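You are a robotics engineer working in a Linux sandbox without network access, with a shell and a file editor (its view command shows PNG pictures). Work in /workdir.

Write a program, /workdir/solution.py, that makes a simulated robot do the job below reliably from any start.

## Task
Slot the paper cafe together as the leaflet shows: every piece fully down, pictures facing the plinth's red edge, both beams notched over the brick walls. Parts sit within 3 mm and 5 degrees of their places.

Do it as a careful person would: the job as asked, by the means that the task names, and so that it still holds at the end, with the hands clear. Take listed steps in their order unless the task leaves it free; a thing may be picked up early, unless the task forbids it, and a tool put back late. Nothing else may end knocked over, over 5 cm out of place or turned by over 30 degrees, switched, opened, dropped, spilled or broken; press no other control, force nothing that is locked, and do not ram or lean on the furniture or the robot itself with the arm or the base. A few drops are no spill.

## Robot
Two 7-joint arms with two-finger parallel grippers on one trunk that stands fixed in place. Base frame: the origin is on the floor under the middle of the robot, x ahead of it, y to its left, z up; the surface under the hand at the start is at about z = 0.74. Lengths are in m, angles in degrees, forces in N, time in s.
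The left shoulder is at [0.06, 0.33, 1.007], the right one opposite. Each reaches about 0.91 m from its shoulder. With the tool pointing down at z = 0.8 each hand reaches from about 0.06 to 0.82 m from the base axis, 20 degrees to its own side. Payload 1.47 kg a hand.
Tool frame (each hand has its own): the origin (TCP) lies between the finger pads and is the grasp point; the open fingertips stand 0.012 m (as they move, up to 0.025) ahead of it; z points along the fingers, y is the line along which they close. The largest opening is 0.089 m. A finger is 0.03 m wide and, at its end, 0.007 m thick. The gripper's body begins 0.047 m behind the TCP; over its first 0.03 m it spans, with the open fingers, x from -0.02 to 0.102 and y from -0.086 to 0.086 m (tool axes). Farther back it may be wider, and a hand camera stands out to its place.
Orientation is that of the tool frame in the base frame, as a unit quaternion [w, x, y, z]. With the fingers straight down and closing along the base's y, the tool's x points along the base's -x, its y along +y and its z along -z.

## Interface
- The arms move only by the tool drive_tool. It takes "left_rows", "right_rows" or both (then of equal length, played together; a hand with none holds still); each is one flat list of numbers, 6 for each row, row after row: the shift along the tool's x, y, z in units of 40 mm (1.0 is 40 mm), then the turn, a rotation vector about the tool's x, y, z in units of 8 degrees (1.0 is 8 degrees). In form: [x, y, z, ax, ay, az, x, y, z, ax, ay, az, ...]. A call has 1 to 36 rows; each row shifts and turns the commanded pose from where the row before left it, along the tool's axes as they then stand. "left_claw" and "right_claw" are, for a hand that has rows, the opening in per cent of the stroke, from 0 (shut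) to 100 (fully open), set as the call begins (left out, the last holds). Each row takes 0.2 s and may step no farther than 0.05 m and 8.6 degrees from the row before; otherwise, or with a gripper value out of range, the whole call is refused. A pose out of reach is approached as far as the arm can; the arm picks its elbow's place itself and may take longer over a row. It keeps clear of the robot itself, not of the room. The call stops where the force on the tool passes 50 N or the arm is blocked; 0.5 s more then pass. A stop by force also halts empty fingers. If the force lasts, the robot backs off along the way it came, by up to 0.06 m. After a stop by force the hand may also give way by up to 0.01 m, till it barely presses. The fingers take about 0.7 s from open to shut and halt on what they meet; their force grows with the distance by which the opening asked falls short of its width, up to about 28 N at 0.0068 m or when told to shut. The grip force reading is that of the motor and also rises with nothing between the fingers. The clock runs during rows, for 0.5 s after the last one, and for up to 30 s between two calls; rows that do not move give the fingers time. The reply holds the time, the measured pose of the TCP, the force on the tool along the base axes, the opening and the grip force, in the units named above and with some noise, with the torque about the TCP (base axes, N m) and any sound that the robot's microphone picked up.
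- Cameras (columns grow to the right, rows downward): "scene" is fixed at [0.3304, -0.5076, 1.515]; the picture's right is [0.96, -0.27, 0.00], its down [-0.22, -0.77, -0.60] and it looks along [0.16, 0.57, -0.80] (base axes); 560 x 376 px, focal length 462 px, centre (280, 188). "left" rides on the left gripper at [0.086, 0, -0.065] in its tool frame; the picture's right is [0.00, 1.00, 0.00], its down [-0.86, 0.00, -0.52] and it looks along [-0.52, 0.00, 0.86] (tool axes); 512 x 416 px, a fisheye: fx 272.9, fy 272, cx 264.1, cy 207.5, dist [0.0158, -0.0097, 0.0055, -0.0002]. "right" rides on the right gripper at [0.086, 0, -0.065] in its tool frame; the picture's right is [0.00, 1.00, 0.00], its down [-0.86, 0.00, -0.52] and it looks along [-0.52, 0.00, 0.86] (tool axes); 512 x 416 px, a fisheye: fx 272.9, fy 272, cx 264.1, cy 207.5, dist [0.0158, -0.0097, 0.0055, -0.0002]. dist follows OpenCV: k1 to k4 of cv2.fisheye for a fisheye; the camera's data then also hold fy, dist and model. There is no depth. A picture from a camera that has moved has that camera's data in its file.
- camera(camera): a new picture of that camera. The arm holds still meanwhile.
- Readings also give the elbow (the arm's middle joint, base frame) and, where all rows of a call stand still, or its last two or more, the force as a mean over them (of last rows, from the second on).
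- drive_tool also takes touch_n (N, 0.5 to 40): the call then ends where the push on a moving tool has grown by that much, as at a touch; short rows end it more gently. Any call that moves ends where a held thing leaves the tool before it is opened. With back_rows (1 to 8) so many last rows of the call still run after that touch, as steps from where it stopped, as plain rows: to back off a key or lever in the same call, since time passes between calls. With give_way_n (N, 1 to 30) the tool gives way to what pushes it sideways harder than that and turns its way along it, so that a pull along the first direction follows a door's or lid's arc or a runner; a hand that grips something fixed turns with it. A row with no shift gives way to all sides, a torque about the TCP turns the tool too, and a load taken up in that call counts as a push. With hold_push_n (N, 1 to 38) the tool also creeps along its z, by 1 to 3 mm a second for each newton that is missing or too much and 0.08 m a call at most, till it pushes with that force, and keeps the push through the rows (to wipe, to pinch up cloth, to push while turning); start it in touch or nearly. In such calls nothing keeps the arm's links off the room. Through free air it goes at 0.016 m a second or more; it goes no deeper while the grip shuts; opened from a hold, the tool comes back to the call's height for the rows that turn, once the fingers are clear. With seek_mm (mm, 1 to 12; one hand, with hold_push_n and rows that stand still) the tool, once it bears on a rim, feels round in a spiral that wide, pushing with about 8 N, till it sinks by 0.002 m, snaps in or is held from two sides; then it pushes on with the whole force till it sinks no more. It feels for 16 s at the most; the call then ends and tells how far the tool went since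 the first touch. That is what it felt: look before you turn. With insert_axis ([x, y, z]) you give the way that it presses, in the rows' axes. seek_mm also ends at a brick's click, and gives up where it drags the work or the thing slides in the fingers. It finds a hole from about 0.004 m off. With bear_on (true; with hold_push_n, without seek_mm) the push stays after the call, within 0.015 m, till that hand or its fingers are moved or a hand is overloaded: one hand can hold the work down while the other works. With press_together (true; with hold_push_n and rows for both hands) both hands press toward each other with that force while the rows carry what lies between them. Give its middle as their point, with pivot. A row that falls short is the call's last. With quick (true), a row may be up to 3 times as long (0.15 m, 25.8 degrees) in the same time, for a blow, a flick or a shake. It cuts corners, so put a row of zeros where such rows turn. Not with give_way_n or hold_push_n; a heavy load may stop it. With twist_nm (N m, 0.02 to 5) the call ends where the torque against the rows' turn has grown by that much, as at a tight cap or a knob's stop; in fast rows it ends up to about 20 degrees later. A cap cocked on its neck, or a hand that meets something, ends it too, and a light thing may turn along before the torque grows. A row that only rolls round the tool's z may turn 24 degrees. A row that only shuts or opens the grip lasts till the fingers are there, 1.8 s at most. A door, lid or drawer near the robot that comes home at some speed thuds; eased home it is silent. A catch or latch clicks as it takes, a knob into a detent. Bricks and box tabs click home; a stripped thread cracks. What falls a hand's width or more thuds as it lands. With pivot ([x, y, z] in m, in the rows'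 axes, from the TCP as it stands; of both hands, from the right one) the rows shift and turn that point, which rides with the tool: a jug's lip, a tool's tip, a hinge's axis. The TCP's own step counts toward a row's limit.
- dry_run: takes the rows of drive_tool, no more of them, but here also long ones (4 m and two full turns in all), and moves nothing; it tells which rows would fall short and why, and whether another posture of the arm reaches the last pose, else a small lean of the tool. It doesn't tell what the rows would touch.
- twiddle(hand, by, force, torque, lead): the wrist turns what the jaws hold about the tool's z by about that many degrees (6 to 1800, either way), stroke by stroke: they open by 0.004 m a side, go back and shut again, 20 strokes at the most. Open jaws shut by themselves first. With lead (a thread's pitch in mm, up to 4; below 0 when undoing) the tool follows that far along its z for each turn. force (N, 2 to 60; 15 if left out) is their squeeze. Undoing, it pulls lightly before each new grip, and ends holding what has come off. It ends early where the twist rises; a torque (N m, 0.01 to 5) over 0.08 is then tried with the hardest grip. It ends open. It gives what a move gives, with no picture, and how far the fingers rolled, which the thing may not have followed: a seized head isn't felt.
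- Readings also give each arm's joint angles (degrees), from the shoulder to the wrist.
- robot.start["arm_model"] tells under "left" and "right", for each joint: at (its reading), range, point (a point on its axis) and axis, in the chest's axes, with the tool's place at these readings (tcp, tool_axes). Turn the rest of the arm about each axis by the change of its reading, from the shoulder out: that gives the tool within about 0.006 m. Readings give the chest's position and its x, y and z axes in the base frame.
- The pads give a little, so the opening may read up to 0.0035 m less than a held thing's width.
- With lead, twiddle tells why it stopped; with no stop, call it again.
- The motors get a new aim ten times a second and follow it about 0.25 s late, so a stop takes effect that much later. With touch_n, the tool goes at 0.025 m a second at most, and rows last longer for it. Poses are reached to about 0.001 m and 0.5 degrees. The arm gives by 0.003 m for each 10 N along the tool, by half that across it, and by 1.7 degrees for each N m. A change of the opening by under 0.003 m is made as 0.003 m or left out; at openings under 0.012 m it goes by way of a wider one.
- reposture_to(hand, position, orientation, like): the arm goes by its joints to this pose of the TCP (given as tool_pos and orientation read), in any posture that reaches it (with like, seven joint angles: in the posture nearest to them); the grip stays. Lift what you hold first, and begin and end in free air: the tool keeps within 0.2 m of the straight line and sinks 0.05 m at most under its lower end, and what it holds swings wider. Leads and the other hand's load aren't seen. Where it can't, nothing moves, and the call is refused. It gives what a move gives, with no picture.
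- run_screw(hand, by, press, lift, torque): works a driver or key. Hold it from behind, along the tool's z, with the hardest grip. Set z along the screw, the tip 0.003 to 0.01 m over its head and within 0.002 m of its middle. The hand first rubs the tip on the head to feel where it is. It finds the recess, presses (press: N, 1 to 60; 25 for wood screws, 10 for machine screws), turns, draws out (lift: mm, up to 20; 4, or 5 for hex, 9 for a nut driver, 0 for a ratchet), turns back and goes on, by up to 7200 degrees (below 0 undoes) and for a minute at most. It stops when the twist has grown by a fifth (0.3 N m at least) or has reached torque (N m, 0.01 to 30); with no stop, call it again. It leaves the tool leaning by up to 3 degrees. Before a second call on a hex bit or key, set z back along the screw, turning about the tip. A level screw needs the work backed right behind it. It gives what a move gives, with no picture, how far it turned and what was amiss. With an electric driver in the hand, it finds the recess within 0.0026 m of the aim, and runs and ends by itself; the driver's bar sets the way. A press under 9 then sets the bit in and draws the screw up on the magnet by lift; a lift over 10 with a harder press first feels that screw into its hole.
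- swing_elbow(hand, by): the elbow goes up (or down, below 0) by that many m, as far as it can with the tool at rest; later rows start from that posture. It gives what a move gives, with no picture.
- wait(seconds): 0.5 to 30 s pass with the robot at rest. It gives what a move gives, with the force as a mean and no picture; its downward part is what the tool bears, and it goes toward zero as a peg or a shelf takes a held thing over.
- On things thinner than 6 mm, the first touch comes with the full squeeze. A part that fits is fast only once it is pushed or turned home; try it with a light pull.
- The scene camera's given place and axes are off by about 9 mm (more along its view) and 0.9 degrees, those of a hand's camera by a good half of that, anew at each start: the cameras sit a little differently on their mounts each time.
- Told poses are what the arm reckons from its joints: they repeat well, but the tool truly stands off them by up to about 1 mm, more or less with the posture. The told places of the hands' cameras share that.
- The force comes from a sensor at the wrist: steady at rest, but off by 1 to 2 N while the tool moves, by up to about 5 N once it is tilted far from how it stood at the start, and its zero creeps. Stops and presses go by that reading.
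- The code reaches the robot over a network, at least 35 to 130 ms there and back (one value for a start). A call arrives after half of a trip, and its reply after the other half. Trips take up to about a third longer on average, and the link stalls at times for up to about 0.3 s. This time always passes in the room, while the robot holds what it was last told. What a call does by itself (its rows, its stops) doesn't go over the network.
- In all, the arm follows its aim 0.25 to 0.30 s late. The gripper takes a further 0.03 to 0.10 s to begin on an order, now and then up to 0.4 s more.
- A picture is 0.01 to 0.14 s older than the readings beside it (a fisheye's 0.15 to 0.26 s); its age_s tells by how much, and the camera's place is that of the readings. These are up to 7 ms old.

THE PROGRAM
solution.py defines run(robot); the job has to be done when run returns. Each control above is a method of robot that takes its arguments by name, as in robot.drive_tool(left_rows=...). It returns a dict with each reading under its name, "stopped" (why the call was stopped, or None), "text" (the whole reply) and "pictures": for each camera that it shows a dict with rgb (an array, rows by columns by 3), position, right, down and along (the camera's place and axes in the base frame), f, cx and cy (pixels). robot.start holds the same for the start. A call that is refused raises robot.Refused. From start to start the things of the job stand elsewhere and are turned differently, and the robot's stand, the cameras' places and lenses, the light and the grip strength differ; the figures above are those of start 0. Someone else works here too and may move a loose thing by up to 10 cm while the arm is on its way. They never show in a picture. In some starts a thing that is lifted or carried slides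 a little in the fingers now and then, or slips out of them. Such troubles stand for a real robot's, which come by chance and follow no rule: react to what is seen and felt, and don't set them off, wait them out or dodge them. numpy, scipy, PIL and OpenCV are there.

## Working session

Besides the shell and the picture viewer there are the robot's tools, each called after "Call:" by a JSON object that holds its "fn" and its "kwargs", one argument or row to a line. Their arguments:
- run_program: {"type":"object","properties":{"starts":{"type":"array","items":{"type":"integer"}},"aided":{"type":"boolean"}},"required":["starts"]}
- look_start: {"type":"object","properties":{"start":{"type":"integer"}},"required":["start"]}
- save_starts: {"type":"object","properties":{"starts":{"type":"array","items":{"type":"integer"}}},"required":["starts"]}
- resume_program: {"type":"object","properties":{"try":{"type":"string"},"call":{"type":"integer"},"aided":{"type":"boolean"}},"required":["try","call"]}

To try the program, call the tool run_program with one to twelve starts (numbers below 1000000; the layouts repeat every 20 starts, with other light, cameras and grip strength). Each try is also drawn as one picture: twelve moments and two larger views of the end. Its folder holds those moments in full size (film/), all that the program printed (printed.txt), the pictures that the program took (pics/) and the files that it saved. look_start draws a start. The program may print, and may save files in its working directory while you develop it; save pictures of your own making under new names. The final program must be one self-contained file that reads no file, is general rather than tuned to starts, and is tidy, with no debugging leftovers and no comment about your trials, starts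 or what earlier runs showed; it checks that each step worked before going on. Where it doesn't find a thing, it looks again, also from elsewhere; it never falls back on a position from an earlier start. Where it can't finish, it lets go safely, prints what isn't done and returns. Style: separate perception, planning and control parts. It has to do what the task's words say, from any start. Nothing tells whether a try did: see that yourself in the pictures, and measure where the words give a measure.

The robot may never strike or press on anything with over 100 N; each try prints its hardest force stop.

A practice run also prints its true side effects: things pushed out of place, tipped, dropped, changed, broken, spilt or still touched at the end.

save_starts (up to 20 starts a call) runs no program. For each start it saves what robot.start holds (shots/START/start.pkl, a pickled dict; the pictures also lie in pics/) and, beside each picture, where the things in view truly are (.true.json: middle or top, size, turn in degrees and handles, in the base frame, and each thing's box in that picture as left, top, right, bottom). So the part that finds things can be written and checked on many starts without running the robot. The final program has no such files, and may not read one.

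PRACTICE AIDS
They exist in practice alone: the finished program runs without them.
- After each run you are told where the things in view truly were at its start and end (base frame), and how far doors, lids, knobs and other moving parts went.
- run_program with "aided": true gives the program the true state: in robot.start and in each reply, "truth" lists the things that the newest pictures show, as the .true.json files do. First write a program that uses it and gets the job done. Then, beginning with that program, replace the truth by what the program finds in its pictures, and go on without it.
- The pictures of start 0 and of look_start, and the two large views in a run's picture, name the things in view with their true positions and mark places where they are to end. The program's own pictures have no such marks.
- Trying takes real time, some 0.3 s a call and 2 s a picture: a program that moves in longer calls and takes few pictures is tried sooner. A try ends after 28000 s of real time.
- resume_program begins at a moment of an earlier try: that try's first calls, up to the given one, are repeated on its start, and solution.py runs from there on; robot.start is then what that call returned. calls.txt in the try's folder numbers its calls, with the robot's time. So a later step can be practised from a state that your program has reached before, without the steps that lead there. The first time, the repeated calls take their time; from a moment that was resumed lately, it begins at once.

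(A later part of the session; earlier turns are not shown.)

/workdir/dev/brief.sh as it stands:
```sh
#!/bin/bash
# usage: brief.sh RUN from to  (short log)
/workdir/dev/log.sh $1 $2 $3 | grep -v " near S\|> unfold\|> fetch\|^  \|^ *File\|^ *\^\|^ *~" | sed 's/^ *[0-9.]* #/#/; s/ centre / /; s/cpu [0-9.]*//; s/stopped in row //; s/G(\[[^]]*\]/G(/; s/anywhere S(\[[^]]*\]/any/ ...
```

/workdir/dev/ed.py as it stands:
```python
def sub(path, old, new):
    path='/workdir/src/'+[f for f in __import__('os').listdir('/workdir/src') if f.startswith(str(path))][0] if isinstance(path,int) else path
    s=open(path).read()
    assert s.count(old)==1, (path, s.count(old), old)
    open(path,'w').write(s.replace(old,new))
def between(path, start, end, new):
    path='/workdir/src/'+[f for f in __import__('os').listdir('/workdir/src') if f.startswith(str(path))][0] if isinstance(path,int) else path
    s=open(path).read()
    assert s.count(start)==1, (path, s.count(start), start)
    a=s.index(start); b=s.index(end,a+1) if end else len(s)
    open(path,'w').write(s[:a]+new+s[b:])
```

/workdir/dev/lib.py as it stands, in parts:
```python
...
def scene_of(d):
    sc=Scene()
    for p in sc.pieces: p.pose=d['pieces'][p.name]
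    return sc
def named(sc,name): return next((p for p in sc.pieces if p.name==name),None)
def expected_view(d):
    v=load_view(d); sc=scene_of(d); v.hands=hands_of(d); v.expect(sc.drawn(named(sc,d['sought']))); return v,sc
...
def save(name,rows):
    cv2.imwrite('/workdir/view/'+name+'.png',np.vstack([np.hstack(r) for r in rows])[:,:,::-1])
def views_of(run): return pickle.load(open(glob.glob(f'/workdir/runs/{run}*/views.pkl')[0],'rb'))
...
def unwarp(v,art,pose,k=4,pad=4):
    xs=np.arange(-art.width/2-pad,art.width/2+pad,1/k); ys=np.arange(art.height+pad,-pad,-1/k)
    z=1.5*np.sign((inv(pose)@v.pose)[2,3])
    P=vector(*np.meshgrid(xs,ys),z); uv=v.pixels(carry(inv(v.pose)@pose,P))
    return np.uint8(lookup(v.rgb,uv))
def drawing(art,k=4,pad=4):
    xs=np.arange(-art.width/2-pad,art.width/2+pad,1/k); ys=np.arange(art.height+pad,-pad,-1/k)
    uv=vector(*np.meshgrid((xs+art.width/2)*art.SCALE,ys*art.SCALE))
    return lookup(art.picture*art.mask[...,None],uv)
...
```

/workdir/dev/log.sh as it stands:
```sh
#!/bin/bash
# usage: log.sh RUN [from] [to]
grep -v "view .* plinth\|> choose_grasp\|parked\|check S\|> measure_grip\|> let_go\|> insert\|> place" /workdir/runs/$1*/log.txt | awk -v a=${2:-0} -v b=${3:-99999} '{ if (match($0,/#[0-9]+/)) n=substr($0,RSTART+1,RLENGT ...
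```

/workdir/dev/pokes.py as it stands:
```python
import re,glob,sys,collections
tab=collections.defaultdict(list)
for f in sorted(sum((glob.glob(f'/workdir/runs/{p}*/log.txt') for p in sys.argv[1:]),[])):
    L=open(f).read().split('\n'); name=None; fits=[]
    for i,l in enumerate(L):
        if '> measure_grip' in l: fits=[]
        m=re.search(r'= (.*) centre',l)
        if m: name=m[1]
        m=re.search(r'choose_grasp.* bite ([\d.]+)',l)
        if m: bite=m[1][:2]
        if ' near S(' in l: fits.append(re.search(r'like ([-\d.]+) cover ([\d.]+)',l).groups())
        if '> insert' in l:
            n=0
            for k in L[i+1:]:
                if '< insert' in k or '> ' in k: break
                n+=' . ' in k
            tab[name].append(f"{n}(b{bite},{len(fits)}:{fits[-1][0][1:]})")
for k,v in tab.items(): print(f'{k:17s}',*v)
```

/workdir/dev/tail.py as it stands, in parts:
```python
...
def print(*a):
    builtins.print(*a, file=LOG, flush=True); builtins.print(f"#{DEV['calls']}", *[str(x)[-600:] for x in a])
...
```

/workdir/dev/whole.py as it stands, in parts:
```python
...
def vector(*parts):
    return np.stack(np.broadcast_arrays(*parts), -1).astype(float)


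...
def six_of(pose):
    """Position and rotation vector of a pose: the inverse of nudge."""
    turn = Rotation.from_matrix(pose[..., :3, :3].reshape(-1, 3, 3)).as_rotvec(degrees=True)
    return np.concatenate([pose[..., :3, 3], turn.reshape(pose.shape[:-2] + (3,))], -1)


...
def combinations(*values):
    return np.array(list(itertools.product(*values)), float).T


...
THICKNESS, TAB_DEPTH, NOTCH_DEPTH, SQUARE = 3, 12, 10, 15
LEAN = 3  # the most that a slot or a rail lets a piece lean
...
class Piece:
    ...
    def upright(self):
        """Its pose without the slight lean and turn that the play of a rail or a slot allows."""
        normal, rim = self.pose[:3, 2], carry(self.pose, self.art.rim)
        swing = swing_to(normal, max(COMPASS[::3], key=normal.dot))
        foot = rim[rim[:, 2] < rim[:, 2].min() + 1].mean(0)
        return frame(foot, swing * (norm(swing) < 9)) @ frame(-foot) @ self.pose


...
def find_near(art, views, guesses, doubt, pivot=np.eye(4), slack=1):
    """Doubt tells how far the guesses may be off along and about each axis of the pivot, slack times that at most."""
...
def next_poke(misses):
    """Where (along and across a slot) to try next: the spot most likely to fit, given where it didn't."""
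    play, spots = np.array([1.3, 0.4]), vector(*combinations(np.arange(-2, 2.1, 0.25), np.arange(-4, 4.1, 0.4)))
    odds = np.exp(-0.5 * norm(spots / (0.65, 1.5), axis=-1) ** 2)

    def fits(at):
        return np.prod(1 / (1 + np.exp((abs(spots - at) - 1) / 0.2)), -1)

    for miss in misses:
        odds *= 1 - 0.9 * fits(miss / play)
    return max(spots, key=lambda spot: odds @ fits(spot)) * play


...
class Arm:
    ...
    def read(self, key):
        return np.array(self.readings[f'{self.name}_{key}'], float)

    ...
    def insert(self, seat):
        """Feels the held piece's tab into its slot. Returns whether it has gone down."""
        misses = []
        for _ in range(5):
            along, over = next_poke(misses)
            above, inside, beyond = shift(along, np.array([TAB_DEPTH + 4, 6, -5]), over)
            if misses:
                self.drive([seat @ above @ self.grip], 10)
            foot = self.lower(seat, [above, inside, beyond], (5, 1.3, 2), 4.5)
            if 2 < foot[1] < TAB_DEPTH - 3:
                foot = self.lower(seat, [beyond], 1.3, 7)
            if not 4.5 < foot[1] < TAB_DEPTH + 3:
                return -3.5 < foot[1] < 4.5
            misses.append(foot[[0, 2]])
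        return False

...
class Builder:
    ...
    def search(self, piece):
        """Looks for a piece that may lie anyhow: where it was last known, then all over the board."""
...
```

Call:
{"fn": "run_program", "kwargs": {
  "starts": [59,49,50,53,55,56]
}}

```text
start 59: the program ran to its end; ended at 1163 s after 569 calls; force stops 0; side effects: none; picture: runs/035_start59/film.png
truly, at the start (base frame, m): espresso machine cutout middle [0.6, -0.315, 0.787], turned -90.0 degrees; dresser cutout middle [0.6, -0.405, 0.79], turned -90.0 degrees; counter cutout middle [0.6, 0.115, 0.781], turned -90.0 degrees; pot plant cutout middle [0.6, 0.02, 0.783], turned -90.0 degrees; red chair cutout middle [0.525, -0.305, 0.778], turned -90.0 degrees; round table cutout middle [0.525, 0.15, 0.776], turned -90.0 degrees; blue chair cutout middle [0.525, 0.02, 0.778], turned -90.0 degrees; flower box cutout middle [0.525, -0.41, 0.771], turned -90.0 degrees; chalkboard cutout middle [0.525, 0.082, 0.775], turned -90.0 degrees; striped wall cutout middle [0.697, -0.14, 0.807], turned -90.0 degrees; brick wall cutout middle [0.69, 0.082, 0.807], turned -90.0 degrees; brick wall cutout middle [0.69, -0.362, 0.807], turned -90.0 degrees; bunting beam cutout middle [0.46, 0.082, 0.764], turned -90.0 degrees; awning beam cutout middle [0.46, -0.362, 0.77], turned -90.0 degrees; chequered plinth middle [0.57, -0.14, 0.759], turned -90.0 degrees; blue project board middle [0.575, -0.14, 0.751], turned -90.0 degrees
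truly, at the end (base frame, m): espresso machine cutout middle [0.607, -0.105, 0.792], turned -90.0 degrees; dresser cutout middle [0.607, -0.174, 0.795], turned -90.0 degrees; counter cutout middle [0.58, -0.121, 0.785], turned -90.0 degrees; pot plant cutout middle [0.58, -0.193, 0.788], turned -90.0 degrees; red chair cutout middle [0.552, -0.108, 0.783], turned -90.0 degrees; round table cutout middle [0.553, -0.143, 0.78], turned -90.0 degrees; blue chair cutout middle [0.552, -0.178, 0.783], turned -90.0 degrees; flower box cutout middle [0.519, -0.091, 0.776], turned -90.0 degrees; chalkboard cutout middle [0.519, -0.195, 0.78], turned -90.0 degrees; striped wall cutout middle [0.638, -0.141, 0.811], turned -90.0 degrees; brick wall cutout middle [0.571, -0.061, 0.811], turned 0.0 degrees; brick wall cutout middle [0.571, -0.221, 0.811], turned -180.0 degrees; bunting beam cutout middle [0.611, -0.141, 0.86], turned -90.0 degrees; awning beam cutout middle [0.531, -0.141, 0.866], turned -90.0 degrees; chequered plinth middle [0.571, -0.141, 0.759], turned -90.0 degrees
#84 espresso machine: dropped on purpose
#193 counter: it does not go in
#288 flower box: dropped on purpose
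#449 right brick wall: dropped on purpose
#569 The cafe is built.
#569 cpu 210.504972303 calls 569 attempts [5, 2, 2, 3, 2, 2, 2, 6, 2, 2, 2, 5, 2, 2]

start 49: the program ran to its end; ended at 1626 s after 703 calls; force stops 0; side effects: none; picture: runs/035_start49/film.png
truly, at the start (base frame, m): espresso machine cutout middle [0.5, -0.215, 0.787], turned -90.0 degrees; dresser cutout middle [0.5, -0.305, 0.79], turned -90.0 degrees; counter cutout middle [0.5, 0.215, 0.781], turned -90.0 degrees; pot plant cutout middle [0.5, 0.12, 0.783], turned -90.0 degrees; red chair cutout middle [0.425, -0.205, 0.778], turned -90.0 degrees; round table cutout middle [0.425, 0.25, 0.776], turned -90.0 degrees; blue chair cutout middle [0.425, 0.12, 0.778], turned -90.0 degrees; flower box cutout middle [0.425, -0.31, 0.771], turned -90.0 degrees; chalkboard cutout middle [0.425, 0.182, 0.775], turned -90.0 degrees; striped wall cutout middle [0.597, -0.04, 0.807], turned -90.0 degrees; brick wall cutout middle [0.59, 0.182, 0.807], turned -90.0 degrees; brick wall cutout middle [0.59, -0.262, 0.807], turned -90.0 degrees; bunting beam cutout middle [0.36, 0.182, 0.764], turned -90.0 degrees; awning beam cutout middle [0.36, -0.262, 0.77], turned -90.0 degrees; chequered plinth middle [0.47, -0.04, 0.759], turned -90.0 degrees; blue project board middle [0.475, -0.04, 0.751], turned -90.0 degrees
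truly, at the end (base frame, m): espresso machine cutout middle [0.509, -0.006, 0.792], turned -90.0 degrees; dresser cutout middle [0.508, -0.076, 0.795], turned -90.0 degrees; counter cutout middle [0.48, -0.023, 0.785], turned -90.0 degrees; pot plant cutout middle [0.481, -0.094, 0.788], turned -90.0 degrees; red chair cutout middle [0.452, -0.01, 0.783], turned -90.0 degrees; round table cutout middle [0.452, -0.045, 0.78], turned -90.0 degrees; blue chair cutout middle [0.453, -0.079, 0.783], turned -90.0 degrees; flower box cutout middle [0.419, 0.008, 0.776], turned -90.0 degrees; chalkboard cutout middle [0.42, -0.097, 0.78], turned -90.0 degrees; striped wall cutout middle [0.538, -0.042, 0.811], turned -90.0 degrees; brick wall cutout middle [0.472, 0.038, 0.811], turned -180.0 degrees; brick wall cutout middle [0.472, -0.122, 0.811], turned -180.0 degrees; bunting beam cutout middle [0.512, -0.042, 0.86], turned -90.0 degrees; awning beam cutout middle [0.432, -0.042, 0.866], turned -90.0 degrees
#213 red chair: dropped on purpose
#245 flower box: dropped on purpose
#303 striped wall: dropped on purpose
#368 right brick wall: dropped on purpose
#427 bunting beam: the right fingers brushed something
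#429 bunting beam: the right fingers brushed something
#441 bunting beam: it slipped out of the fingers
#563 bunting beam: it had to be pushed along
#589 bunting beam: it had to be pushed along
#703 The cafe is built.
#703 cpu 583.899234621 calls 703 attempts [2, 2, 2, 2, 2, 2, 3, 3, 2, 3, 2, 5, 12, 2]

start 50: the program ran to its end; ended at 1453 s after 675 calls; force stops 0; side effects: none; picture: runs/035_start50/film.png
truly, at the start (base frame, m): espresso machine cutout middle [0.45, -0.165, 0.787], turned -90.0 degrees; dresser cutout middle [0.45, -0.255, 0.79], turned -90.0 degrees; counter cutout middle [0.45, 0.265, 0.781], turned -90.0 degrees; pot plant cutout middle [0.45, 0.17, 0.783], turned -90.0 degrees; red chair cutout middle [0.375, -0.155, 0.778], turned -90.0 degrees; round table cutout middle [0.375, 0.3, 0.776], turned -90.0 degrees; blue chair cutout middle [0.375, 0.17, 0.778], turned -90.0 degrees; flower box cutout middle [0.375, -0.26, 0.771], turned -90.0 degrees; chalkboard cutout middle [0.375, 0.232, 0.775], turned -90.0 degrees; striped wall cutout middle [0.547, 0.01, 0.807], turned -90.0 degrees; brick wall cutout middle [0.54, 0.232, 0.807], turned -90.0 degrees; brick wall cutout middle [0.54, -0.212, 0.807], turned -90.0 degrees; bunting beam cutout middle [0.31, 0.232, 0.764], turned -90.0 degrees; awning beam cutout middle [0.31, -0.212, 0.77], turned -90.0 degrees; chequered plinth middle [0.42, 0.01, 0.759], turned -90.0 degrees; blue project board middle [0.425, 0.01, 0.751], turned -90.0 degrees
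truly, at the end (base frame, m): espresso machine cutout middle [0.455, 0.045, 0.792], turned -90.0 degrees; dresser cutout middle [0.455, -0.024, 0.795], turned -90.0 degrees; counter cutout middle [0.428, 0.03, 0.785], turned -90.0 degrees; pot plant cutout middle [0.428, -0.042, 0.788], turned -90.0 degrees; red chair cutout middle [0.4, 0.043, 0.783], turned -90.0 degrees; round table cutout middle [0.4, 0.008, 0.78], turned -90.0 degrees; blue chair cutout middle [0.4, -0.027, 0.783], turned -90.0 degrees; flower box cutout middle [0.367, 0.06, 0.776], turned -90.0 degrees; chalkboard cutout middle [0.367, -0.044, 0.78], turned -90.0 degrees; striped wall cutout middle [0.483, 0.01, 0.811], turned -90.0 degrees; brick wall cutout middle [0.419, 0.09, 0.811], turned 180.0 degrees; brick wall cutout middle [0.419, -0.07, 0.811], turned 180.0 degrees; bunting beam cutout middle [0.459, 0.01, 0.86], turned -90.0 degrees; awning beam cutout middle [0.379, 0.01, 0.866], turned -90.0 degrees
#148 counter: dropped on purpose
#242 round table: it slipped out of the fingers
#323 flower box: dropped on purpose
#375 chalkboard: dropped on purpose
#486 left brick wall: dropped on purpose
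#582 right brick wall: it does not go in
#675 The cafe is built.
#675 cpu 301.471003423 calls 675 attempts [2, 2, 2, 6, 2, 4, 2, 5, 6, 2, 6, 3, 2, 2]

start 53: the program ran to its end; ended at 1504 s after 689 calls; force stops 0; side effects: none; picture: runs/035_start53/film.png
truly, at the start (base frame, m): espresso machine cutout middle [0.5, -0.215, 0.787], turned -90.0 degrees; dresser cutout middle [0.5, -0.305, 0.79], turned -90.0 degrees; counter cutout middle [0.5, 0.215, 0.781], turned -90.0 degrees; pot plant cutout middle [0.5, 0.12, 0.783], turned -90.0 degrees; red chair cutout middle [0.425, -0.205, 0.778], turned -90.0 degrees; round table cutout middle [0.425, 0.25, 0.776], turned -90.0 degrees; blue chair cutout middle [0.425, 0.12, 0.778], turned -90.0 degrees; flower box cutout middle [0.425, -0.31, 0.771], turned -90.0 degrees; chalkboard cutout middle [0.425, 0.182, 0.775], turned -90.0 degrees; striped wall cutout middle [0.597, -0.04, 0.807], turned -90.0 degrees; brick wall cutout middle [0.59, 0.182, 0.807], turned -90.0 degrees; brick wall cutout middle [0.59, -0.262, 0.807], turned -90.0 degrees; bunting beam cutout middle [0.36, 0.182, 0.764], turned -90.0 degrees; awning beam cutout middle [0.36, -0.262, 0.77], turned -90.0 degrees; chequered plinth middle [0.47, -0.04, 0.759], turned -90.0 degrees; blue project board middle [0.475, -0.04, 0.751], turned -90.0 degrees
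truly, at the end (base frame, m): espresso machine cutout middle [0.505, -0.004, 0.792], turned -90.0 degrees; dresser cutout middle [0.505, -0.074, 0.795], turned -90.0 degrees; counter cutout middle [0.478, -0.02, 0.785], turned -90.0 degrees; pot plant cutout middle [0.477, -0.092, 0.788], turned -90.0 degrees; red chair cutout middle [0.45, -0.007, 0.783], turned -90.0 degrees; round table cutout middle [0.45, -0.042, 0.78], turned -90.0 degrees; blue chair cutout middle [0.45, -0.077, 0.783], turned -90.0 degrees; flower box cutout middle [0.417, 0.01, 0.776], turned -90.0 degrees; chalkboard cutout middle [0.417, -0.094, 0.78], turned -90.0 degrees; striped wall cutout middle [0.535, -0.04, 0.811], turned -90.0 degrees; brick wall cutout middle [0.469, 0.04, 0.811], turned 180.0 degrees; brick wall cutout middle [0.469, -0.12, 0.811], turned 180.0 degrees; bunting beam cutout middle [0.508, -0.04, 0.86], turned -90.0 degrees; awning beam cutout middle [0.429, -0.04, 0.866], turned -90.0 degrees
#126 pot plant: dropped on purpose
#218 blue chair: dropped on purpose
#252 round table: dropped on purpose
#284 round table: the other hand cannot get at it
#348 flower box: dropped on purpose
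#423 striped wall: dropped on purpose
#542 bunting beam: dropped on purpose
#567 bunting beam: it had to be pushed along
#645 awning beam: dropped on purpose
#689 The cafe is built.
#689 cpu 460.73891 calls 689 attempts [2, 2, 6, 2, 3, 7, 2, 5, 2, 5, 2, 2, 8, 4]

start 55: the program ran to its end; ended at 1224 s after 598 calls; force stops 0; side effects: none; picture: runs/035_start55/film.png
truly, at the start (base frame, m): espresso machine cutout middle [0.55, -0.165, 0.787], turned -90.0 degrees; dresser cutout middle [0.55, -0.255, 0.79], turned -90.0 degrees; counter cutout middle [0.55, 0.265, 0.781], turned -90.0 degrees; pot plant cutout middle [0.55, 0.17, 0.783], turned -90.0 degrees; red chair cutout middle [0.475, -0.155, 0.778], turned -90.0 degrees; round table cutout middle [0.475, 0.3, 0.776], turned -90.0 degrees; blue chair cutout middle [0.475, 0.17, 0.778], turned -90.0 degrees; flower box cutout middle [0.475, -0.26, 0.771], turned -90.0 degrees; chalkboard cutout middle [0.475, 0.232, 0.775], turned -90.0 degrees; striped wall cutout middle [0.647, 0.01, 0.807], turned -90.0 degrees; brick wall cutout middle [0.64, 0.232, 0.807], turned -90.0 degrees; brick wall cutout middle [0.64, -0.212, 0.807], turned -90.0 degrees; bunting beam cutout middle [0.41, 0.232, 0.764], turned -90.0 degrees; awning beam cutout middle [0.41, -0.212, 0.77], turned -90.0 degrees; chequered plinth middle [0.52, 0.01, 0.759], turned -90.0 degrees; blue project board middle [0.525, 0.01, 0.751], turned -90.0 degrees
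truly, at the end (base frame, m): espresso machine cutout middle [0.556, 0.046, 0.792], turned -90.0 degrees; dresser cutout middle [0.556, -0.024, 0.795], turned -90.0 degrees; counter cutout middle [0.529, 0.03, 0.785], turned -90.0 degrees; pot plant cutout middle [0.529, -0.042, 0.788], turned -90.0 degrees; red chair cutout middle [0.501, 0.043, 0.783], turned -90.0 degrees; round table cutout middle [0.501, 0.008, 0.78], turned -90.0 degrees; blue chair cutout middle [0.501, -0.026, 0.783], turned -90.0 degrees; flower box cutout middle [0.468, 0.06, 0.776], turned -90.0 degrees; chalkboard cutout middle [0.468, -0.044, 0.78], turned -90.0 degrees; striped wall cutout middle [0.584, 0.01, 0.811], turned -90.0 degrees; brick wall cutout middle [0.52, 0.09, 0.811], turned 0.0 degrees; brick wall cutout middle [0.52, -0.07, 0.811], turned 0.0 degrees; bunting beam cutout middle [0.56, 0.01, 0.86], turned -90.0 degrees; awning beam cutout middle [0.48, 0.01, 0.866], turned -90.0 degrees
#105 dresser: dropped on purpose
#196 counter: it does not go in
#288 flower box: dropped on purpose
#471 bunting beam: dropped on purpose
#533 awning beam: dropped on purpose
#598 The cafe is built.
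#598 cpu 258.304612062 calls 598 attempts [2, 5, 2, 3, 2, 2, 2, 6, 2, 2, 2, 2, 5, 5]

start 56: the program ran to its end; ended at 1666 s after 742 calls; force stops 0; side effects: none; picture: runs/035_start56/film.png
truly, at the start (base frame, m): espresso machine cutout middle [0.5, -0.115, 0.787], turned -90.0 degrees; dresser cutout middle [0.5, -0.205, 0.79], turned -90.0 degrees; counter cutout middle [0.5, 0.315, 0.781], turned -90.0 degrees; pot plant cutout middle [0.5, 0.22, 0.783], turned -90.0 degrees; red chair cutout middle [0.425, -0.105, 0.778], turned -90.0 degrees; round table cutout middle [0.425, 0.35, 0.776], turned -90.0 degrees; blue chair cutout middle [0.425, 0.22, 0.778], turned -90.0 degrees; flower box cutout middle [0.425, -0.21, 0.771], turned -90.0 degrees; chalkboard cutout middle [0.425, 0.282, 0.775], turned -90.0 degrees; striped wall cutout middle [0.597, 0.06, 0.807], turned -90.0 degrees; brick wall cutout middle [0.59, 0.282, 0.807], turned -90.0 degrees; brick wall cutout middle [0.59, -0.162, 0.807], turned -90.0 degrees; bunting beam cutout middle [0.36, 0.282, 0.764], turned -90.0 degrees; awning beam cutout middle [0.36, -0.162, 0.77], turned -90.0 degrees; chequered plinth middle [0.47, 0.06, 0.759], turned -90.0 degrees; blue project board middle [0.475, 0.06, 0.751], turned -90.0 degrees
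truly, at the end (base frame, m): espresso machine cutout middle [0.505, 0.096, 0.792], turned -90.0 degrees; dresser cutout middle [0.504, 0.026, 0.795], turned -90.0 degrees; counter cutout middle [0.478, 0.08, 0.785], turned -90.0 degrees; pot plant cutout middle [0.477, 0.008, 0.788], turned -90.0 degrees; red chair cutout middle [0.449, 0.093, 0.783], turned -90.0 degrees; round table cutout middle [0.449, 0.059, 0.78], turned -90.0 degrees; blue chair cutout middle [0.449, 0.024, 0.783], turned -90.0 degrees; flower box cutout middle [0.417, 0.11, 0.776], turned -90.0 degrees; chalkboard cutout middle [0.416, 0.006, 0.78], turned -90.0 degrees; striped wall cutout middle [0.535, 0.06, 0.811], turned -90.0 degrees; brick wall cutout middle [0.469, 0.14, 0.811], turned 180.0 degrees; brick wall cutout middle [0.468, -0.02, 0.811], turned 180.0 degrees; bunting beam cutout middle [0.508, 0.061, 0.86], turned -90.0 degrees; awning beam cutout middle [0.429, 0.061, 0.866], turned -90.0 degrees; chequered plinth middle [0.468, 0.06, 0.759], turned -90.0 degrees
#188 round table: dropped on purpose
#216 round table: it slipped out of the fingers
#270 red chair: dropped on purpose
#360 flower box: it does not go in
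#465 left brick wall: the left brick wall is not to be seen in its seat
#550 bunting beam: dropped on purpose
#575 bunting beam: it had to be pushed along
#600 bunting beam: it had to be pushed along
#685 awning beam: it slipped out of the fingers
#742 The cafe is built.
#742 cpu 468.772275429 calls 742 attempts [2, 2, 2, 2, 2, 8, 6, 3, 2, 2, 5, 2, 10, 5]
```

```bash
cd /workdir; for s in "59 counter" "55 counter" "56 flower" "50 right"; do set -- $s; echo "== $1"; grep -B14 -A12 "$2.*does not go in" runs/035_start$1/log.txt | grep -v "parked\|> \|^[a-z]" | sed 's/stopped in row//; s/(.* hand): the force on the tool changed by as m[a-z]*//' | cut -c9-150 | sed 's/  */ /g'; done; python dev/pokes.py 035
```

```text
== 59
179 view left plinth [1.1, -1.7, -0.7, -0.1, -0.2, 0.1] misfit 0.02
183 view right plinth [-0.4, 0.2, 0.1, -0.1, 0.0, -0.0] misfit 0.19
183 near S([ 8.9 23.9 32.4 69.4 -69.3 -69.6] gain 0.16 like 0.91 cover 0.40)
183 = counter centre [ 8.9 23.8 61.9] yaw -90.2 tilt 0.2 TRUE 
183 grip [-2.7 57. 0. 89.7 8. 8. ]
184 . left stop: 15 F [0.3 0.2 0.2] gap 2.7 [-0.4 9.8 0.1 -0.3 0.3 0.1] 
186 . left stop: 9 F [0.1 0.6 0. ] gap 2.7 [ 0.1 10.4 -0.3 0.4 -0.1 0. ] 
188 . left stop: 10 F [0.2 0.6 0.3] gap 2.7 [-0.4 9.9 0.1 -0.3 0.3 -0.1] 
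190 . left stop: 10 F [ 0.1 0.3 -0.2] gap 2.7 [-0.5 9.4 0.6 0.3 -0.1 -0.2] 
192 . left stop: 9 F [0.1 0.1 0.2] gap 2.7 [ 0.5 11.1 -0.4 -0.1 -0. 0. ] 
192 < insert False cpu 0.1
196 view left plinth [-0.6, -0.2, -0.1, -0.1, -0.0, -0.0] misfit 0.02
197 view right plinth [-0.4, -0.2, 0.0, -0.1, 0.0, -0.0] misfit 0.20
197 near S([ 9.4 20.1 31.9 69.2 -69.3 -69.3] gain 0.16 like 0.92 cover 0.40)
197 = counter centre [ 9.4 20.1 61.4] yaw -90.1 tilt 0.1 TRUE 
197 grip [-3.2 57.3 0. 89.7 8.1 8.1]
198 . left stop: 15 F [0.2 0.6 0.1] gap 2.7 [-0.5 9.3 -0. -0.1 -0.1 -0.1] 
200 . left stop: 15 F [0.5 0.5 0.6] gap 2.7 [ 0.1 0.5 0.5 -0. 0.4 -0.1] 
200 < insert True cpu 0.0
== 55
183 view left plinth [1.5, 1.0, -0.2, 0.0, -0.0, 0.1] misfit 0.02
186 view right plinth [0.5, -1.3, 0.1, 0.2, 0.1, -0.1] misfit 0.17
186 near S([ 7. 21.3 32.4 68.6 -69.7 -69. ] gain 0.16 like 0.92 cover 0.34)
186 = counter centre [ 7.1 21.6 61.9] yaw -90.2 tilt 0.7 TRUE 
186 grip [ 1.8 52. 0. -0.9 -126.9 126.9]
187 . left stop: 15 F [0.4 0.3 0.4] gap 2.9 [-0.4 9.6 -0.2 -0.2 0.1 -0. ] 
189 . left stop: 10 F [-0.1 0.3 0.6] gap 2.9 [-0.6 9.3 0.1 -0.2 0.1 -0. ] 
191 . left stop: 9 F [0.8 0.6 0.5] gap 2.9 [-0.1 9.9 0.1 0.1 -0.2 0.1] 
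193 . left stop: 9 F [0.4 0.3 0.8] gap 2.9 [-0.4 9.8 0.5 0. 0.1 -0. ] 
195 . left stop: 9 F [0.3 0.3 0.4] gap 2.9 [ 0.7 10.9 -0.1 -0. -0.4 0.1] 
195 < insert False cpu 0.1
199 view left plinth [-0.3, 0.4, -0.2, -0.0, -0.1, -0.0] misfit 0.02
202 view right plinth [-1.5, 0.6, -0.3, 0.2, 0.3, 0.0] misfit 0.20
202 near S([ 10.1 19.9 31.4 69.3 -69. -69.3] gain 0.19 like 0.92 cover 0.43)
202 = counter centre [10.2 19.8 60.9] yaw -89.9 tilt 0.2 TRUE 
202 grip [ 1.5 52.6 -0. -1.1 -126.8 126.8]
203 . left stop: 19 F [0. 0.2 1.2] gap 2.9 [-0.2 0.9 -0.6 -0.2 0.1 -0.1] 
203 < insert True cpu 0.0
208 view right plinth [0.5, -1.2, -0.5, 0.2, 0.1, -0.0] misfit 0.08
== 56
347 view left plinth [-0.0, 0.2, 0.2, -0.0, -0.1, 0.0] misfit 0.05
347 near S([-52.2 48.9 31.5 69.2 -69.3 -69.1] gain 0.06 like 0.76 cover 0.20)
347 = flower box centre [-52.2 49. 51.5] yaw -89.9 tilt 0.1 TRUE 
347 grip [ -0.4 44.9 -0. -0.3 -127.1 127.1]
348 . right stop: 11 F [-0.4 0.1 1.1] gap 3.2 [ 0.3 13.5 0.1 -0.1 0.1 0.2] 
350 . right stop: 12 F [-0.7 0.1 1.2] gap 3.2 [ 0. 5.3 0.1 -0.1 0.1 0.2] 
351 . right stop: 5 F [-0.5 -0.3 1.6] gap 3.2 [-0.1 5.3 -0.1 0. 0.1 0.1] 
353 . right stop: 12 F [0.2 0.2 1.5] gap 2.9 [-0.1 5.4 0.2 0.2 0.1 -0.2] 
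354 . right stop: 5 F [-0.3 0.1 1.8] gap 2.9 [0. 5.3 0.1 0.2 0.1 0. ] 
356 . right stop: 5 F [-0.5 0.3 0.8] gap 3.2 [-0.4 13.8 -0.2 0.1 0.1 0. ] 
358 . right stop: 13 F [-0.1 0. 1.4] gap 2.9 [ 0.1 5.4 0.3 -0.2 0.1 -0.1] 
359 . right stop: 5 F [-0.1 -0.4 0.8] gap 2.9 [ 0.1 5.3 0.3 -0.2 -0.1 0.1] 
359 < insert False cpu 0.1
363 view right plinth [-0.6, -0.1, 0.1, -0.1, -0.1, -0.1] misfit 0.05
364 view left plinth [-0.2, 0.2, 0.1, -0.0, -0.2, -0.1] misfit 0.06
364 near S([-52.2 50.8 27. 70.5 -68.2 -70.7] gain 0.08 like 0.83 cover 0.23)
364 = flower box centre [-52.1 50.1 47. ] yaw -89.9 tilt 1.8 TRUE 
364 grip [ -1.1 49.8 -0. -1.7 126.5 -126.5]
365 . right stop: 19 F [-0.3 0. 1.3] gap 3.2 [-0.5 0.5 -0.3 0.3 0.1 -0.3] 
365 < insert True cpu 0.0
368 view left plinth [0.1, -0.1, -0.1, -0.1, -0.1, -0.1] misfit 0.05
== 50
567 = right brick wall centre [ -0.3 -80.1 82.2] yaw 179.8 tilt 0.4 TRUE 
567 grip [ -0.2 105.8 -0. -0.3 127.1 -127.1]
568 . right stop: 13 F [-0.3 0.3 -0.5] gap 2.8 [-0.1 8.6 0.7 0. -0.2 0.2] 
569 . right stop: 5 F [-0.3 0.2 -0.3] gap 2.8 [-0.2 8.5 0.6 0. -0. -0. ] 
571 . right stop: 11 F [ 0. 0.7 -0.4] gap 2.8 [ 0.3 8.5 0.5 -0.2 -0.2 -0. ] 
572 . right stop: 5 F [-0.3 0.3 -0.1] gap 2.8 [ 0.2 8.4 0.7 -0.1 -0.2 -0. ] 
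574 . right stop: 11 F [-0.2 0.7 -0.5] gap 2.8 [-0.6 8.7 -0.5 0.1 0.3 -0. ] 
575 . right stop: 5 F [-0.3 0.2 -0.2] gap 2.8 [-0.3 8.7 -0.4 0.1 0.3 0.1] 
577 . right stop: 11 F [-0.1 0.1 -0.4] gap 2.8 [ 0.4 8.6 -0.3 0.2 -0.2 -0. ] 
578 . right stop: 5 F [-0.5 -0.2 -0.5] gap 2.8 [ 0.3 8.6 -0.2 0.2 -0.2 -0. ] 
580 . right stop: 11 F [-0.1 0. -0.2] gap 2.8 [-0. 8.7 0. -0.3 0.3 -0. ] 
581 . right stop: 5 F [-0.2 -0.1 0. ] gap 2.8 [-0.3 8.7 -0.2 -0.2 0.3 -0.1] 
581 < insert False cpu 0.1
585 view right plinth None misfit 0.08
588 view left plinth [-0.6, -0.7, 0.6, 0.1, -0.2, -0.1] misfit 0.05
588 near S([ 0.3 -81.1 31.4 -0.4 -127.5 -127. ] gain 0.17 like 0.49 cover 0.51)
592 view left plinth [0.0, -0.4, -0.6, -0.0, 0.3, -0.1] misfit 0.05
592 near S([ 0.1 -81.1 23.5 0.2 127.5 126.9] gain 0.35 like 0.76 cover 0.87)
592 = right brick wall centre [ 0.1 -80.8 79.5] yaw 179.8 tilt 0.2 TRUE 
592 grip [ -0.4 114.4 0. -0.2 127.2 -127.2]
593 . right stop: 18 F [-0.2 0.1 -0.2] gap 2.8 [ 0.5 -0.2 -0.7 0.2 -0.2 0. ] 
593 < insert True cpu 0.0
espresso machine  1(b37,1:.86) 1(b37,1:.83) 1(b37,1:.85) 1(b37,1:.81) 1(b37,1:.85) 1(b37,1:.81)
dresser           1(b37,1:.86) 1(b37,1:.83) 1(b37,1:.82) 1(b37,1:.82) 1(b37,1:.83) 1(b37,1:.81)
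pot plant         1(b25,1:.94) 1(b29,1:.94) 1(b5.,1:.96) 1(b29,1:.93) 1(b29,1:.91) 1(b25,1:.93)
counter           1(b29,1:.92) 2(b2.,1:.92) 1(b29,1:.92) 5(b29,1:.92) 1(b29,1:.92) 1(b29,1:.91) 5(b29,1:.91) 2(b29,1:.92)
blue chair        1(b25,1:.83) 1(b29,1:.88) 1(b33,1:.85) 1(b33,1:.85) 1(b25,1:.83)
round table       2(b25,1:.89) 1(b29,1:.91) 1(b1.,1:.94) 1(b29,1:.88) 1(b29,1:.87) 1(b25,1:.91)
chalkboard        1(b29,1:.91) 1(b2.,1:.92) 1(b29,1:.88) 3(b29,1:.88) 1(b29,1:.87) 1(b29,1:.80)
left brick wall   1(b37,1:.78) 1(b13,1:.85) 2(b37,1:.80) 1(b37,1:.83) 1(b37,4:.42) 1(b25,1:.88) 1(b37,1:.79)
right brick wall  1(b13,1:.78) 10(b37,2:.46) 1(b37,2:.76) 1(b37,1:.78) 1(b37,2:.67) 3(b37,1:.74) 1(b13,1:.84)
red chair         2(b33,1:.80) 1(b33,1:.80) 1(b33,1:.79) 2(b2.,1:.91) 1(b33,1:.76)
flower box        1(b21,1:.74) 2(b21,1:.82) 1(b5.,1:.85) 8(b21,1:.76) 1(b21,1:.83) 1(b8.,1:.80)
striped wall      1(b37,1:.86) 1(b37,1:.88) 2(b37,1:.88) 1(b37,1:.89) 1(b37,1:.88)
```

```bash
cd /workdir; cat > dev/pokes3.py <<'E'
import re,glob,sys
for f in sorted(sum((glob.glob(f'/workdir/runs/{p}*/log.txt') for p in sys.argv[1:]),[])):
    L=open(f).read().split('\n')
    for i,l in enumerate(L):
        m=re.search(r'= (.*) centre',l)
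        if m: name=m[1]
        if '> insert' in l:
            P=[]
            for k in L[i+1:]:
                if '< insert' in k or '> ' in k: break
                m=re.search(r'gap [\d.]+ \[([^\]]*)\]',k)
                if m: P.append([float(x) for x in m[1].split()][:3])
            if 1<len(P)<8: print(f.split('/')[3][4:],name[:10],l.split()[-1][0],' '.join('%.1f/%.1f/%.1f'%tuple(p) for p in P))
E
python dev/pokes3.py 030 032 033 035; cd dev; cat > w11.py <<'E'
from lib import *
rows=[]; ims=[]
for run in ['033_start%d'%s for s in (46,47,48,52)]+['035_start%d'%s for s in (49,50,53,55,56,59)]:
    for d in views_of(run):
        if d['sought']=='counter' and d['pieces']['counter'] is not None and d['pieces']['counter'][1,3]>200 and len(ims)<5:
            sc=scene_of(d); p=named(sc,'counter'); v=expected_view(d)[0]
            f=find_near(p.art,[v],p.upright(),(12,0,3,LEAN,0,0)); ims.append(np.uint8(255*(unwarp(v,p.art,f.pose,6)/255)**.7)); print(run,six_of(f.pose).round(1))
ims.append(drawing(p.art,6))
save('a',[ims[:3],ims[3:]])
E
python w11.py
```

```text
start34 pot plant l 0.2/9.0/-0.2 0.2/0.4/0.1
start34 counter r 0.2/9.5/-0.1 0.0/0.9/0.1
start35 dresser r -0.2/10.9/-0.3 0.5/0.6/0.2
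start35 counter l -0.5/9.8/0.0 0.5/11.1/-0.4 -0.3/0.8/0.8
start35 red chair r -0.1/34.6/-1.0 -0.1/0.4/-0.1
start35 left brick l -0.4/9.5/0.8 1.0/11.1/0.1 -0.5/0.9/0.1
start36 espresso m r -0.0/9.0/0.2 -0.1/9.2/0.1 0.2/8.9/-0.1 0.2/0.4/-0.4
start36 right bric r -0.6/8.8/0.2 -0.4/8.8/0.0 -0.5/0.7/-0.2
start37 red chair r -0.4/2.9/-0.3 -0.2/2.9/-0.2
start37 right bric r -0.6/9.0/-0.5 -0.2/8.5/-0.2 -0.1/8.3/0.1 -0.7/-0.3/0.8
start46 round tabl l -0.1/9.8/0.0 -0.1/12.0/-0.9 0.2/1.2/0.4
start47 counter r -0.3/9.9/-0.7 -0.2/1.2/0.6
start52 chalkboard l 0.3/8.7/0.0 -0.4/0.2/-0.2
start59 counter l -0.6/8.9/-0.3 -0.4/1.1/0.0
start61 chalkboard l 0.2/8.1/-0.1 0.0/-0.1/0.1
start61 striped wa r 0.0/12.4/-1.5 -0.1/0.6/0.8
start61 left brick l 0.5/9.2/0.0 0.4/0.3/-0.3
start49 round tabl l 0.3/9.2/-0.0 1.0/0.7/0.3
start50 counter r 0.3/9.3/-0.3 -0.1/0.8/0.6
start50 red chair r -0.5/10.0/-0.4 0.2/1.3/-0.0
start53 flower box l 0.3/8.7/-0.4 0.5/0.2/-0.2
start53 left brick l 0.4/9.5/0.4 0.2/0.7/0.1
start55 counter l -0.4/9.6/-0.2 -0.6/9.3/0.1 -0.1/9.9/0.1 -0.4/9.8/0.5 0.7/10.9/-0.1
start55 chalkboard l 0.1/10.6/-0.2 0.3/2.1/0.1 -0.0/2.0/0.2
start55 striped wa l 0.4/9.1/0.9 0.0/0.6/0.1
start56 red chair l 0.1/11.5/-1.1 0.1/1.0/0.7
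start56 right bric r 0.4/9.1/0.4 0.1/9.1/0.3 -0.0/0.4/-0.2
start59 counter l -0.4/9.8/0.1 0.1/10.4/-0.3 -0.4/9.9/0.1 -0.5/9.4/0.6 0.5/11.1/-0.4
start59 counter l -0.5/9.3/-0.0 0.1/0.5/0.5
033_start46 [ 30.5 254.1 -16.   69.4 -69.4 -69.2]
033_start47 [ 28.8 254.9 -16.1  69.8 -69.8 -69. ]
033_start48 [ 30.7 255.5 -16.   69.2 -69.2 -69.3]
033_start52 [ 30.2 254.6 -16.   69.6 -69.6 -69.1]
035_start49 [ 29.7 253.9 -16.   69.7 -69.7 -69. ]
```

View /workdir/view/a.png

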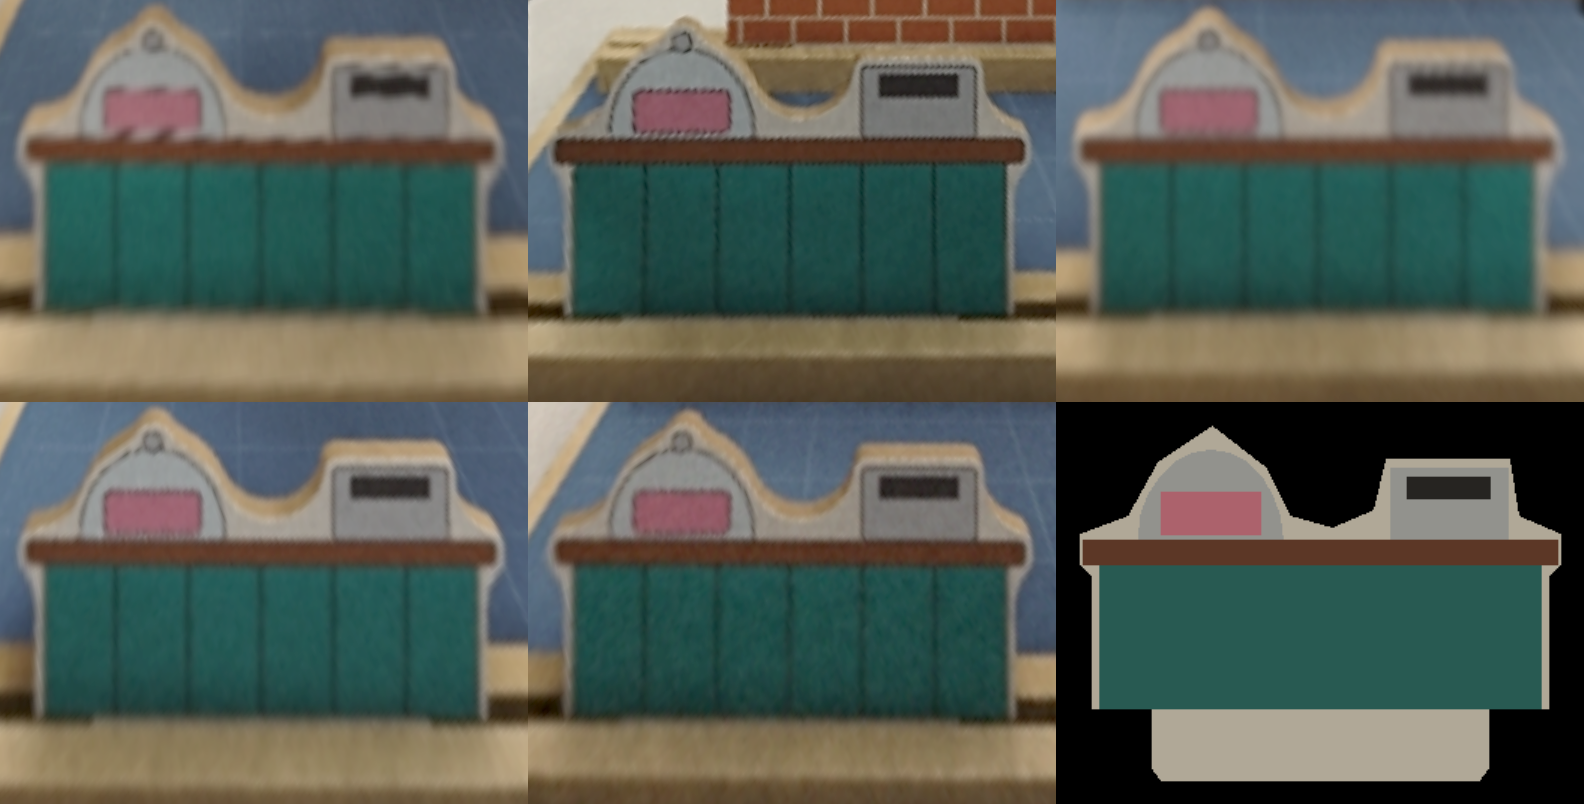

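```bash
cd /workdir/dev; cat > w12.py <<'E'
from lib import *
def poke(misses,play,sig):
    play, spots = np.array(play), vector(*combinations(np.arange(-2, 2.1, 0.25), np.arange(-4, 4.1, 0.4)))
    odds = np.exp(-0.5 * norm(spots / sig, axis=-1) ** 2)
    def fits(at): return np.prod(1 / (1 + np.exp((abs(spots - at) - 1) / 0.2)), -1)
    for miss in misses: odds *= 1 - 0.9 * fits(miss / play)
    return max(spots, key=lambda spot: odds @ fits(spot)) * play
for play,sig in (((1.3,.4),(.65,1.5)),((0.8,.5),(1.1,1.1)),((0.9,.5),(1,1)),((0.8,.5),(1.2,1.0))):
    m=[]
    for _ in range(5): m.append(poke(m,play,sig))
    print(play,sig,np.round(m,1).tolist())
E
python w12.py
```

```text
(1.3, 0.4) (0.65, 1.5) [[0.0, -0.0], [0.0, 0.6], [0.0, -0.6], [0.0, -0.0], [0.0, 0.8]]
(0.8, 0.5) (1.1, 1.1) [[0.0, -0.0], [-0.2, 0.4], [0.2, -0.6], [1.0, 0.2], [-1.0, -0.2]]
(0.9, 0.5) (1, 1) [[0.0, -0.0], [-0.4, 0.2], [0.7, -0.4], [0.7, 0.6], [-0.9, -0.4]]
(0.8, 0.5) (1.2, 1.0) [[0.0, -0.0], [-0.8, -0.0], [0.8, -0.0], [0.0, 0.6], [0.0, -0.6]]
```

```bash
cd /workdir/dev; cat > p_.py <<'E'
from ed import *
sub(4,"np.array([1.3, 0.4]), vector(*combinations(np.arange(-2, 2.1, 0.25), np.arange(-4, 4.1, 0.4)))","np.array([0.8, 0.5]), vector(*combinations(*2 * [np.arange(-4, 4.1, 0.25)]))")
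sub(4,"spots / (0.65, 1.5)","spots / (1.2, 1)")
sub(5,"if 2 < foot[1] < TAB_DEPTH - 3:","if 2 < foot[1] < TAB_DEPTH - 1.5:")
E
python p_.py; cat > w12.py <<'E'
from lib import *
for first in ((0,0),(0,-1.2),(0.5,0)):
    m=[np.array(first)]
    for _ in range(4): m.append(next_poke(m))
    print(next_poke([]),np.round(m,1).tolist())
E
python w12.py; cd ..; grep -B12 -A3 "not to be seen in its seat" runs/035_start56/log.txt | cut -c9-170 | sed 's/  */ /g'; grep -B9 -A3 "brushed" runs/035_start49/log.txt | cut -c9-190 | sed 's/  */ /g'
```

```text
[0. 0.] [[0.0, 0.0], [-0.8, 0.0], [1.0, 0.0], [0.0, 0.6], [0.0, -0.6]]
[0. 0.] [[0.0, -1.2], [0.0, 0.0], [-0.8, 0.1], [1.0, 0.0], [0.2, 0.6]]
[0. 0.] [[0.5, 0.0], [-0.6, 0.0], [0.0, -0.6], [0.0, 0.6], [1.4, 0.0]]
459 check S([ -1. 80.5 -18.1 -2. -115.4 -136. ] gain -0.10 like 0.01 cover 0.42)
459 = left brick wall centre [ 1. 71.3 37.1] yaw -179.6 tilt 9.6 TRUE 
462 view right plinth [-0.2, -0.0, 0.0, 0.1, 0.1, -0.1] misfit 0.14
462 near S([ -0.9 80. -12. 0. 123.7 130.8] gain -0.14 like -0.01 cover 0.93)
462 near S([ -3.3 80.6 -18.1 -8.5 112.9 132.3] gain -0.06 like 0.04 cover 0.71)
462 check S([ -3.3 80.6 -18.1 -8.5 112.9 132.3] gain -0.06 like 0.04 cover 0.71)
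462 = left brick wall centre [-11.2 71.9 36.6] yaw 179.1 tilt 12.2 TRUE 
465 view right plinth [-0.3, 0.5, -0.6, 0.1, -0.0, 0.0] misfit 0.18
465 near S([ -0.9 80. -12. 0. 123.7 130.8] gain -0.14 like -0.02 cover 1.22)
465 near S([ -3.7 80.7 -18.2 -8.4 112.9 132.5] gain -0.04 like 0.10 cover 1.04)
465 check S([ -3.7 80.7 -18.2 -8.4 112.9 132.5] gain -0.04 like 0.10 cover 1.04)
465 = left brick wall centre [-11.4 71.9 36.6] yaw 179.2 tilt 12.1 TRUE 
ck wall: the left brick wall is not to be seen in its seat
465 > search left brick wall
467 parked right [ 26. -51. -23. 142. -18. 87. -138.]
471 view left plinth [-0.9, -0.2, -0.5, 0.1, 0.1, 0.2] misfit 0.22
422 check S([ -0.3 -80. -12. 0. -127.7 -126.8] gain 0.30 like 0.86 cover 0.74)
422 = right brick wall centre [ -0.3 -79.6 44. ] yaw -180.0 tilt 0.4 TRUE 
425 view right plinth [0.0, 0.4, -0.4, -0.1, 0.2, 0.0] misfit 0.07
425 near S([ 0.1 80. -12. 0. 127.5 127.1] gain 0.23 like 0.71 cover 0.66)
425 near S([ 0.3 80. -11.7 -0.3 127.2 127.1] gain 0.24 like 0.71 cover 0.66)
425 check S([ 0.1 80. -12. 0. 127.5 127.1] gain 0.23 like 0.71 cover 0.66)
425 = left brick wall centre [ 0.1 80.2 44. ] yaw 180.0 tilt 0.2 TRUE 
425 tops [-0.7 -0.3]
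427 . right stop: stopped in row 36 (left hand): the held thing left the tool; the comma F [-0.3 0.3 -0.2] gap 88.3 
beam: the right fingers brushed something
427 > place left
427 > wall_tops right
429 . right stop: stopped in row 1 (left hand): the held thing left the tool; the comman F [-0.8 0.2 -0.3] gap 88.3 
beam: the right fingers brushed something
429 > place left
429 > wall_tops right
433 view right plinth None misfit 0.16
```

```bash
cd /workdir; dev/brief.sh 035_start56 436 500 2>/dev/null | cut -c1-170 | sed 's/  */ /g' | head -50; echo; dev/brief.sh 035_start49 408 445 | cut -c1-170 | sed 's/  */ /g'| head -40
```

```text
#453 = left brick wall [32.9 79.6 49.2] yaw -179.6 tilt 7.1 TRUE 
#453 grip [ 22.7 142.1 -0 -7.9 123.5 -123.5]
#454 left stop: touch@19 F [0.7 0.5 0.7] gap 3.2 [ 0.2 1 0.2 0.1 -180 0] 
#454 < insert True 
#459 = left brick wall [ 1 71.3 37.1] yaw -179.6 tilt 9.6 TRUE 
#462 = left brick wall [-11.2 71.9 36.6] yaw 179.1 tilt 12.2 TRUE 
#465 = left brick wall [-11.4 71.9 36.6] yaw 179.2 tilt 12.1 TRUE 
left brick wall: the left brick wall is not to be seen in its seat
#465 > search left brick wall
#480 any gain 0.60 like 0.86 cover 1.64)
#488 any gain 1.12 like 0.86 cover 3.09)
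#488 = left brick wall [-18.3 82.4 24.8] yaw 9.1 tilt 52.2 TRUE 
#488 < choose_grasp (left, G( gap 18 w 3 bite 25 pitch 0)) 
#491 left stop: - F [1 1.3 0.6] gap 18.0 
#492 left stop: - F [1.1 0.9 0.7] gap 2.9 
#499 = left brick wall [-0.6 79.6 88.3] yaw -0.2 tilt 0.5 TRUE 
#499 grip [-47.7 118.3 -0 87.8 23.1 23.1]
#500 left stop: touch@20 F [0.7 1.1 1] gap 2.9 [ 0.4 0 0.8 -0.2 -0.2 0.1] 
#500 < insert True 

#412 = bunting beam [-109.9 222.8 -2.5] yaw -90.0 tilt 3.2 TRUE 
#412 < choose_grasp (left, G( gap 18 w 3 bite 13 pitch 0)) 
#415 left stop: - F [-0.1 -0.7 -0.4] gap 18.4 
#417 left stop: - F [ 0.2 -0.3 -0.5] gap 2.7 
#418 > wall_tops right
#422 = right brick wall [ -0.3 -79.6 44] yaw -180.0 tilt 0.4 TRUE 
#425 = left brick wall [ 0.1 80.2 44] yaw 180.0 tilt 0.2 TRUE 
#425 tops [-0.7 -0.3]
#427 right stop: 36 (left hand): the held thing left the tool; the comma F [-0.3 0.3 -0.2] gap 88.3 
bunting beam: the right fingers brushed something
#427 > wall_tops right
#429 right stop: 1 (left hand): the held thing left the tool; the comman F [-0.8 0.2 -0.3] gap 88.3 
bunting beam: the right fingers brushed something
#429 > wall_tops right
#433 = right brick wall [ -0.5 -79.5 44] yaw -180.0 tilt 0.5 TRUE 
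#436 = left brick wall [ 0 80.4 44] yaw 180.0 tilt 0.4 TRUE 
#436 tops [-1 -0.7]
bunting beam: it slipped out of the fingers
#441 > search bunting beam
```

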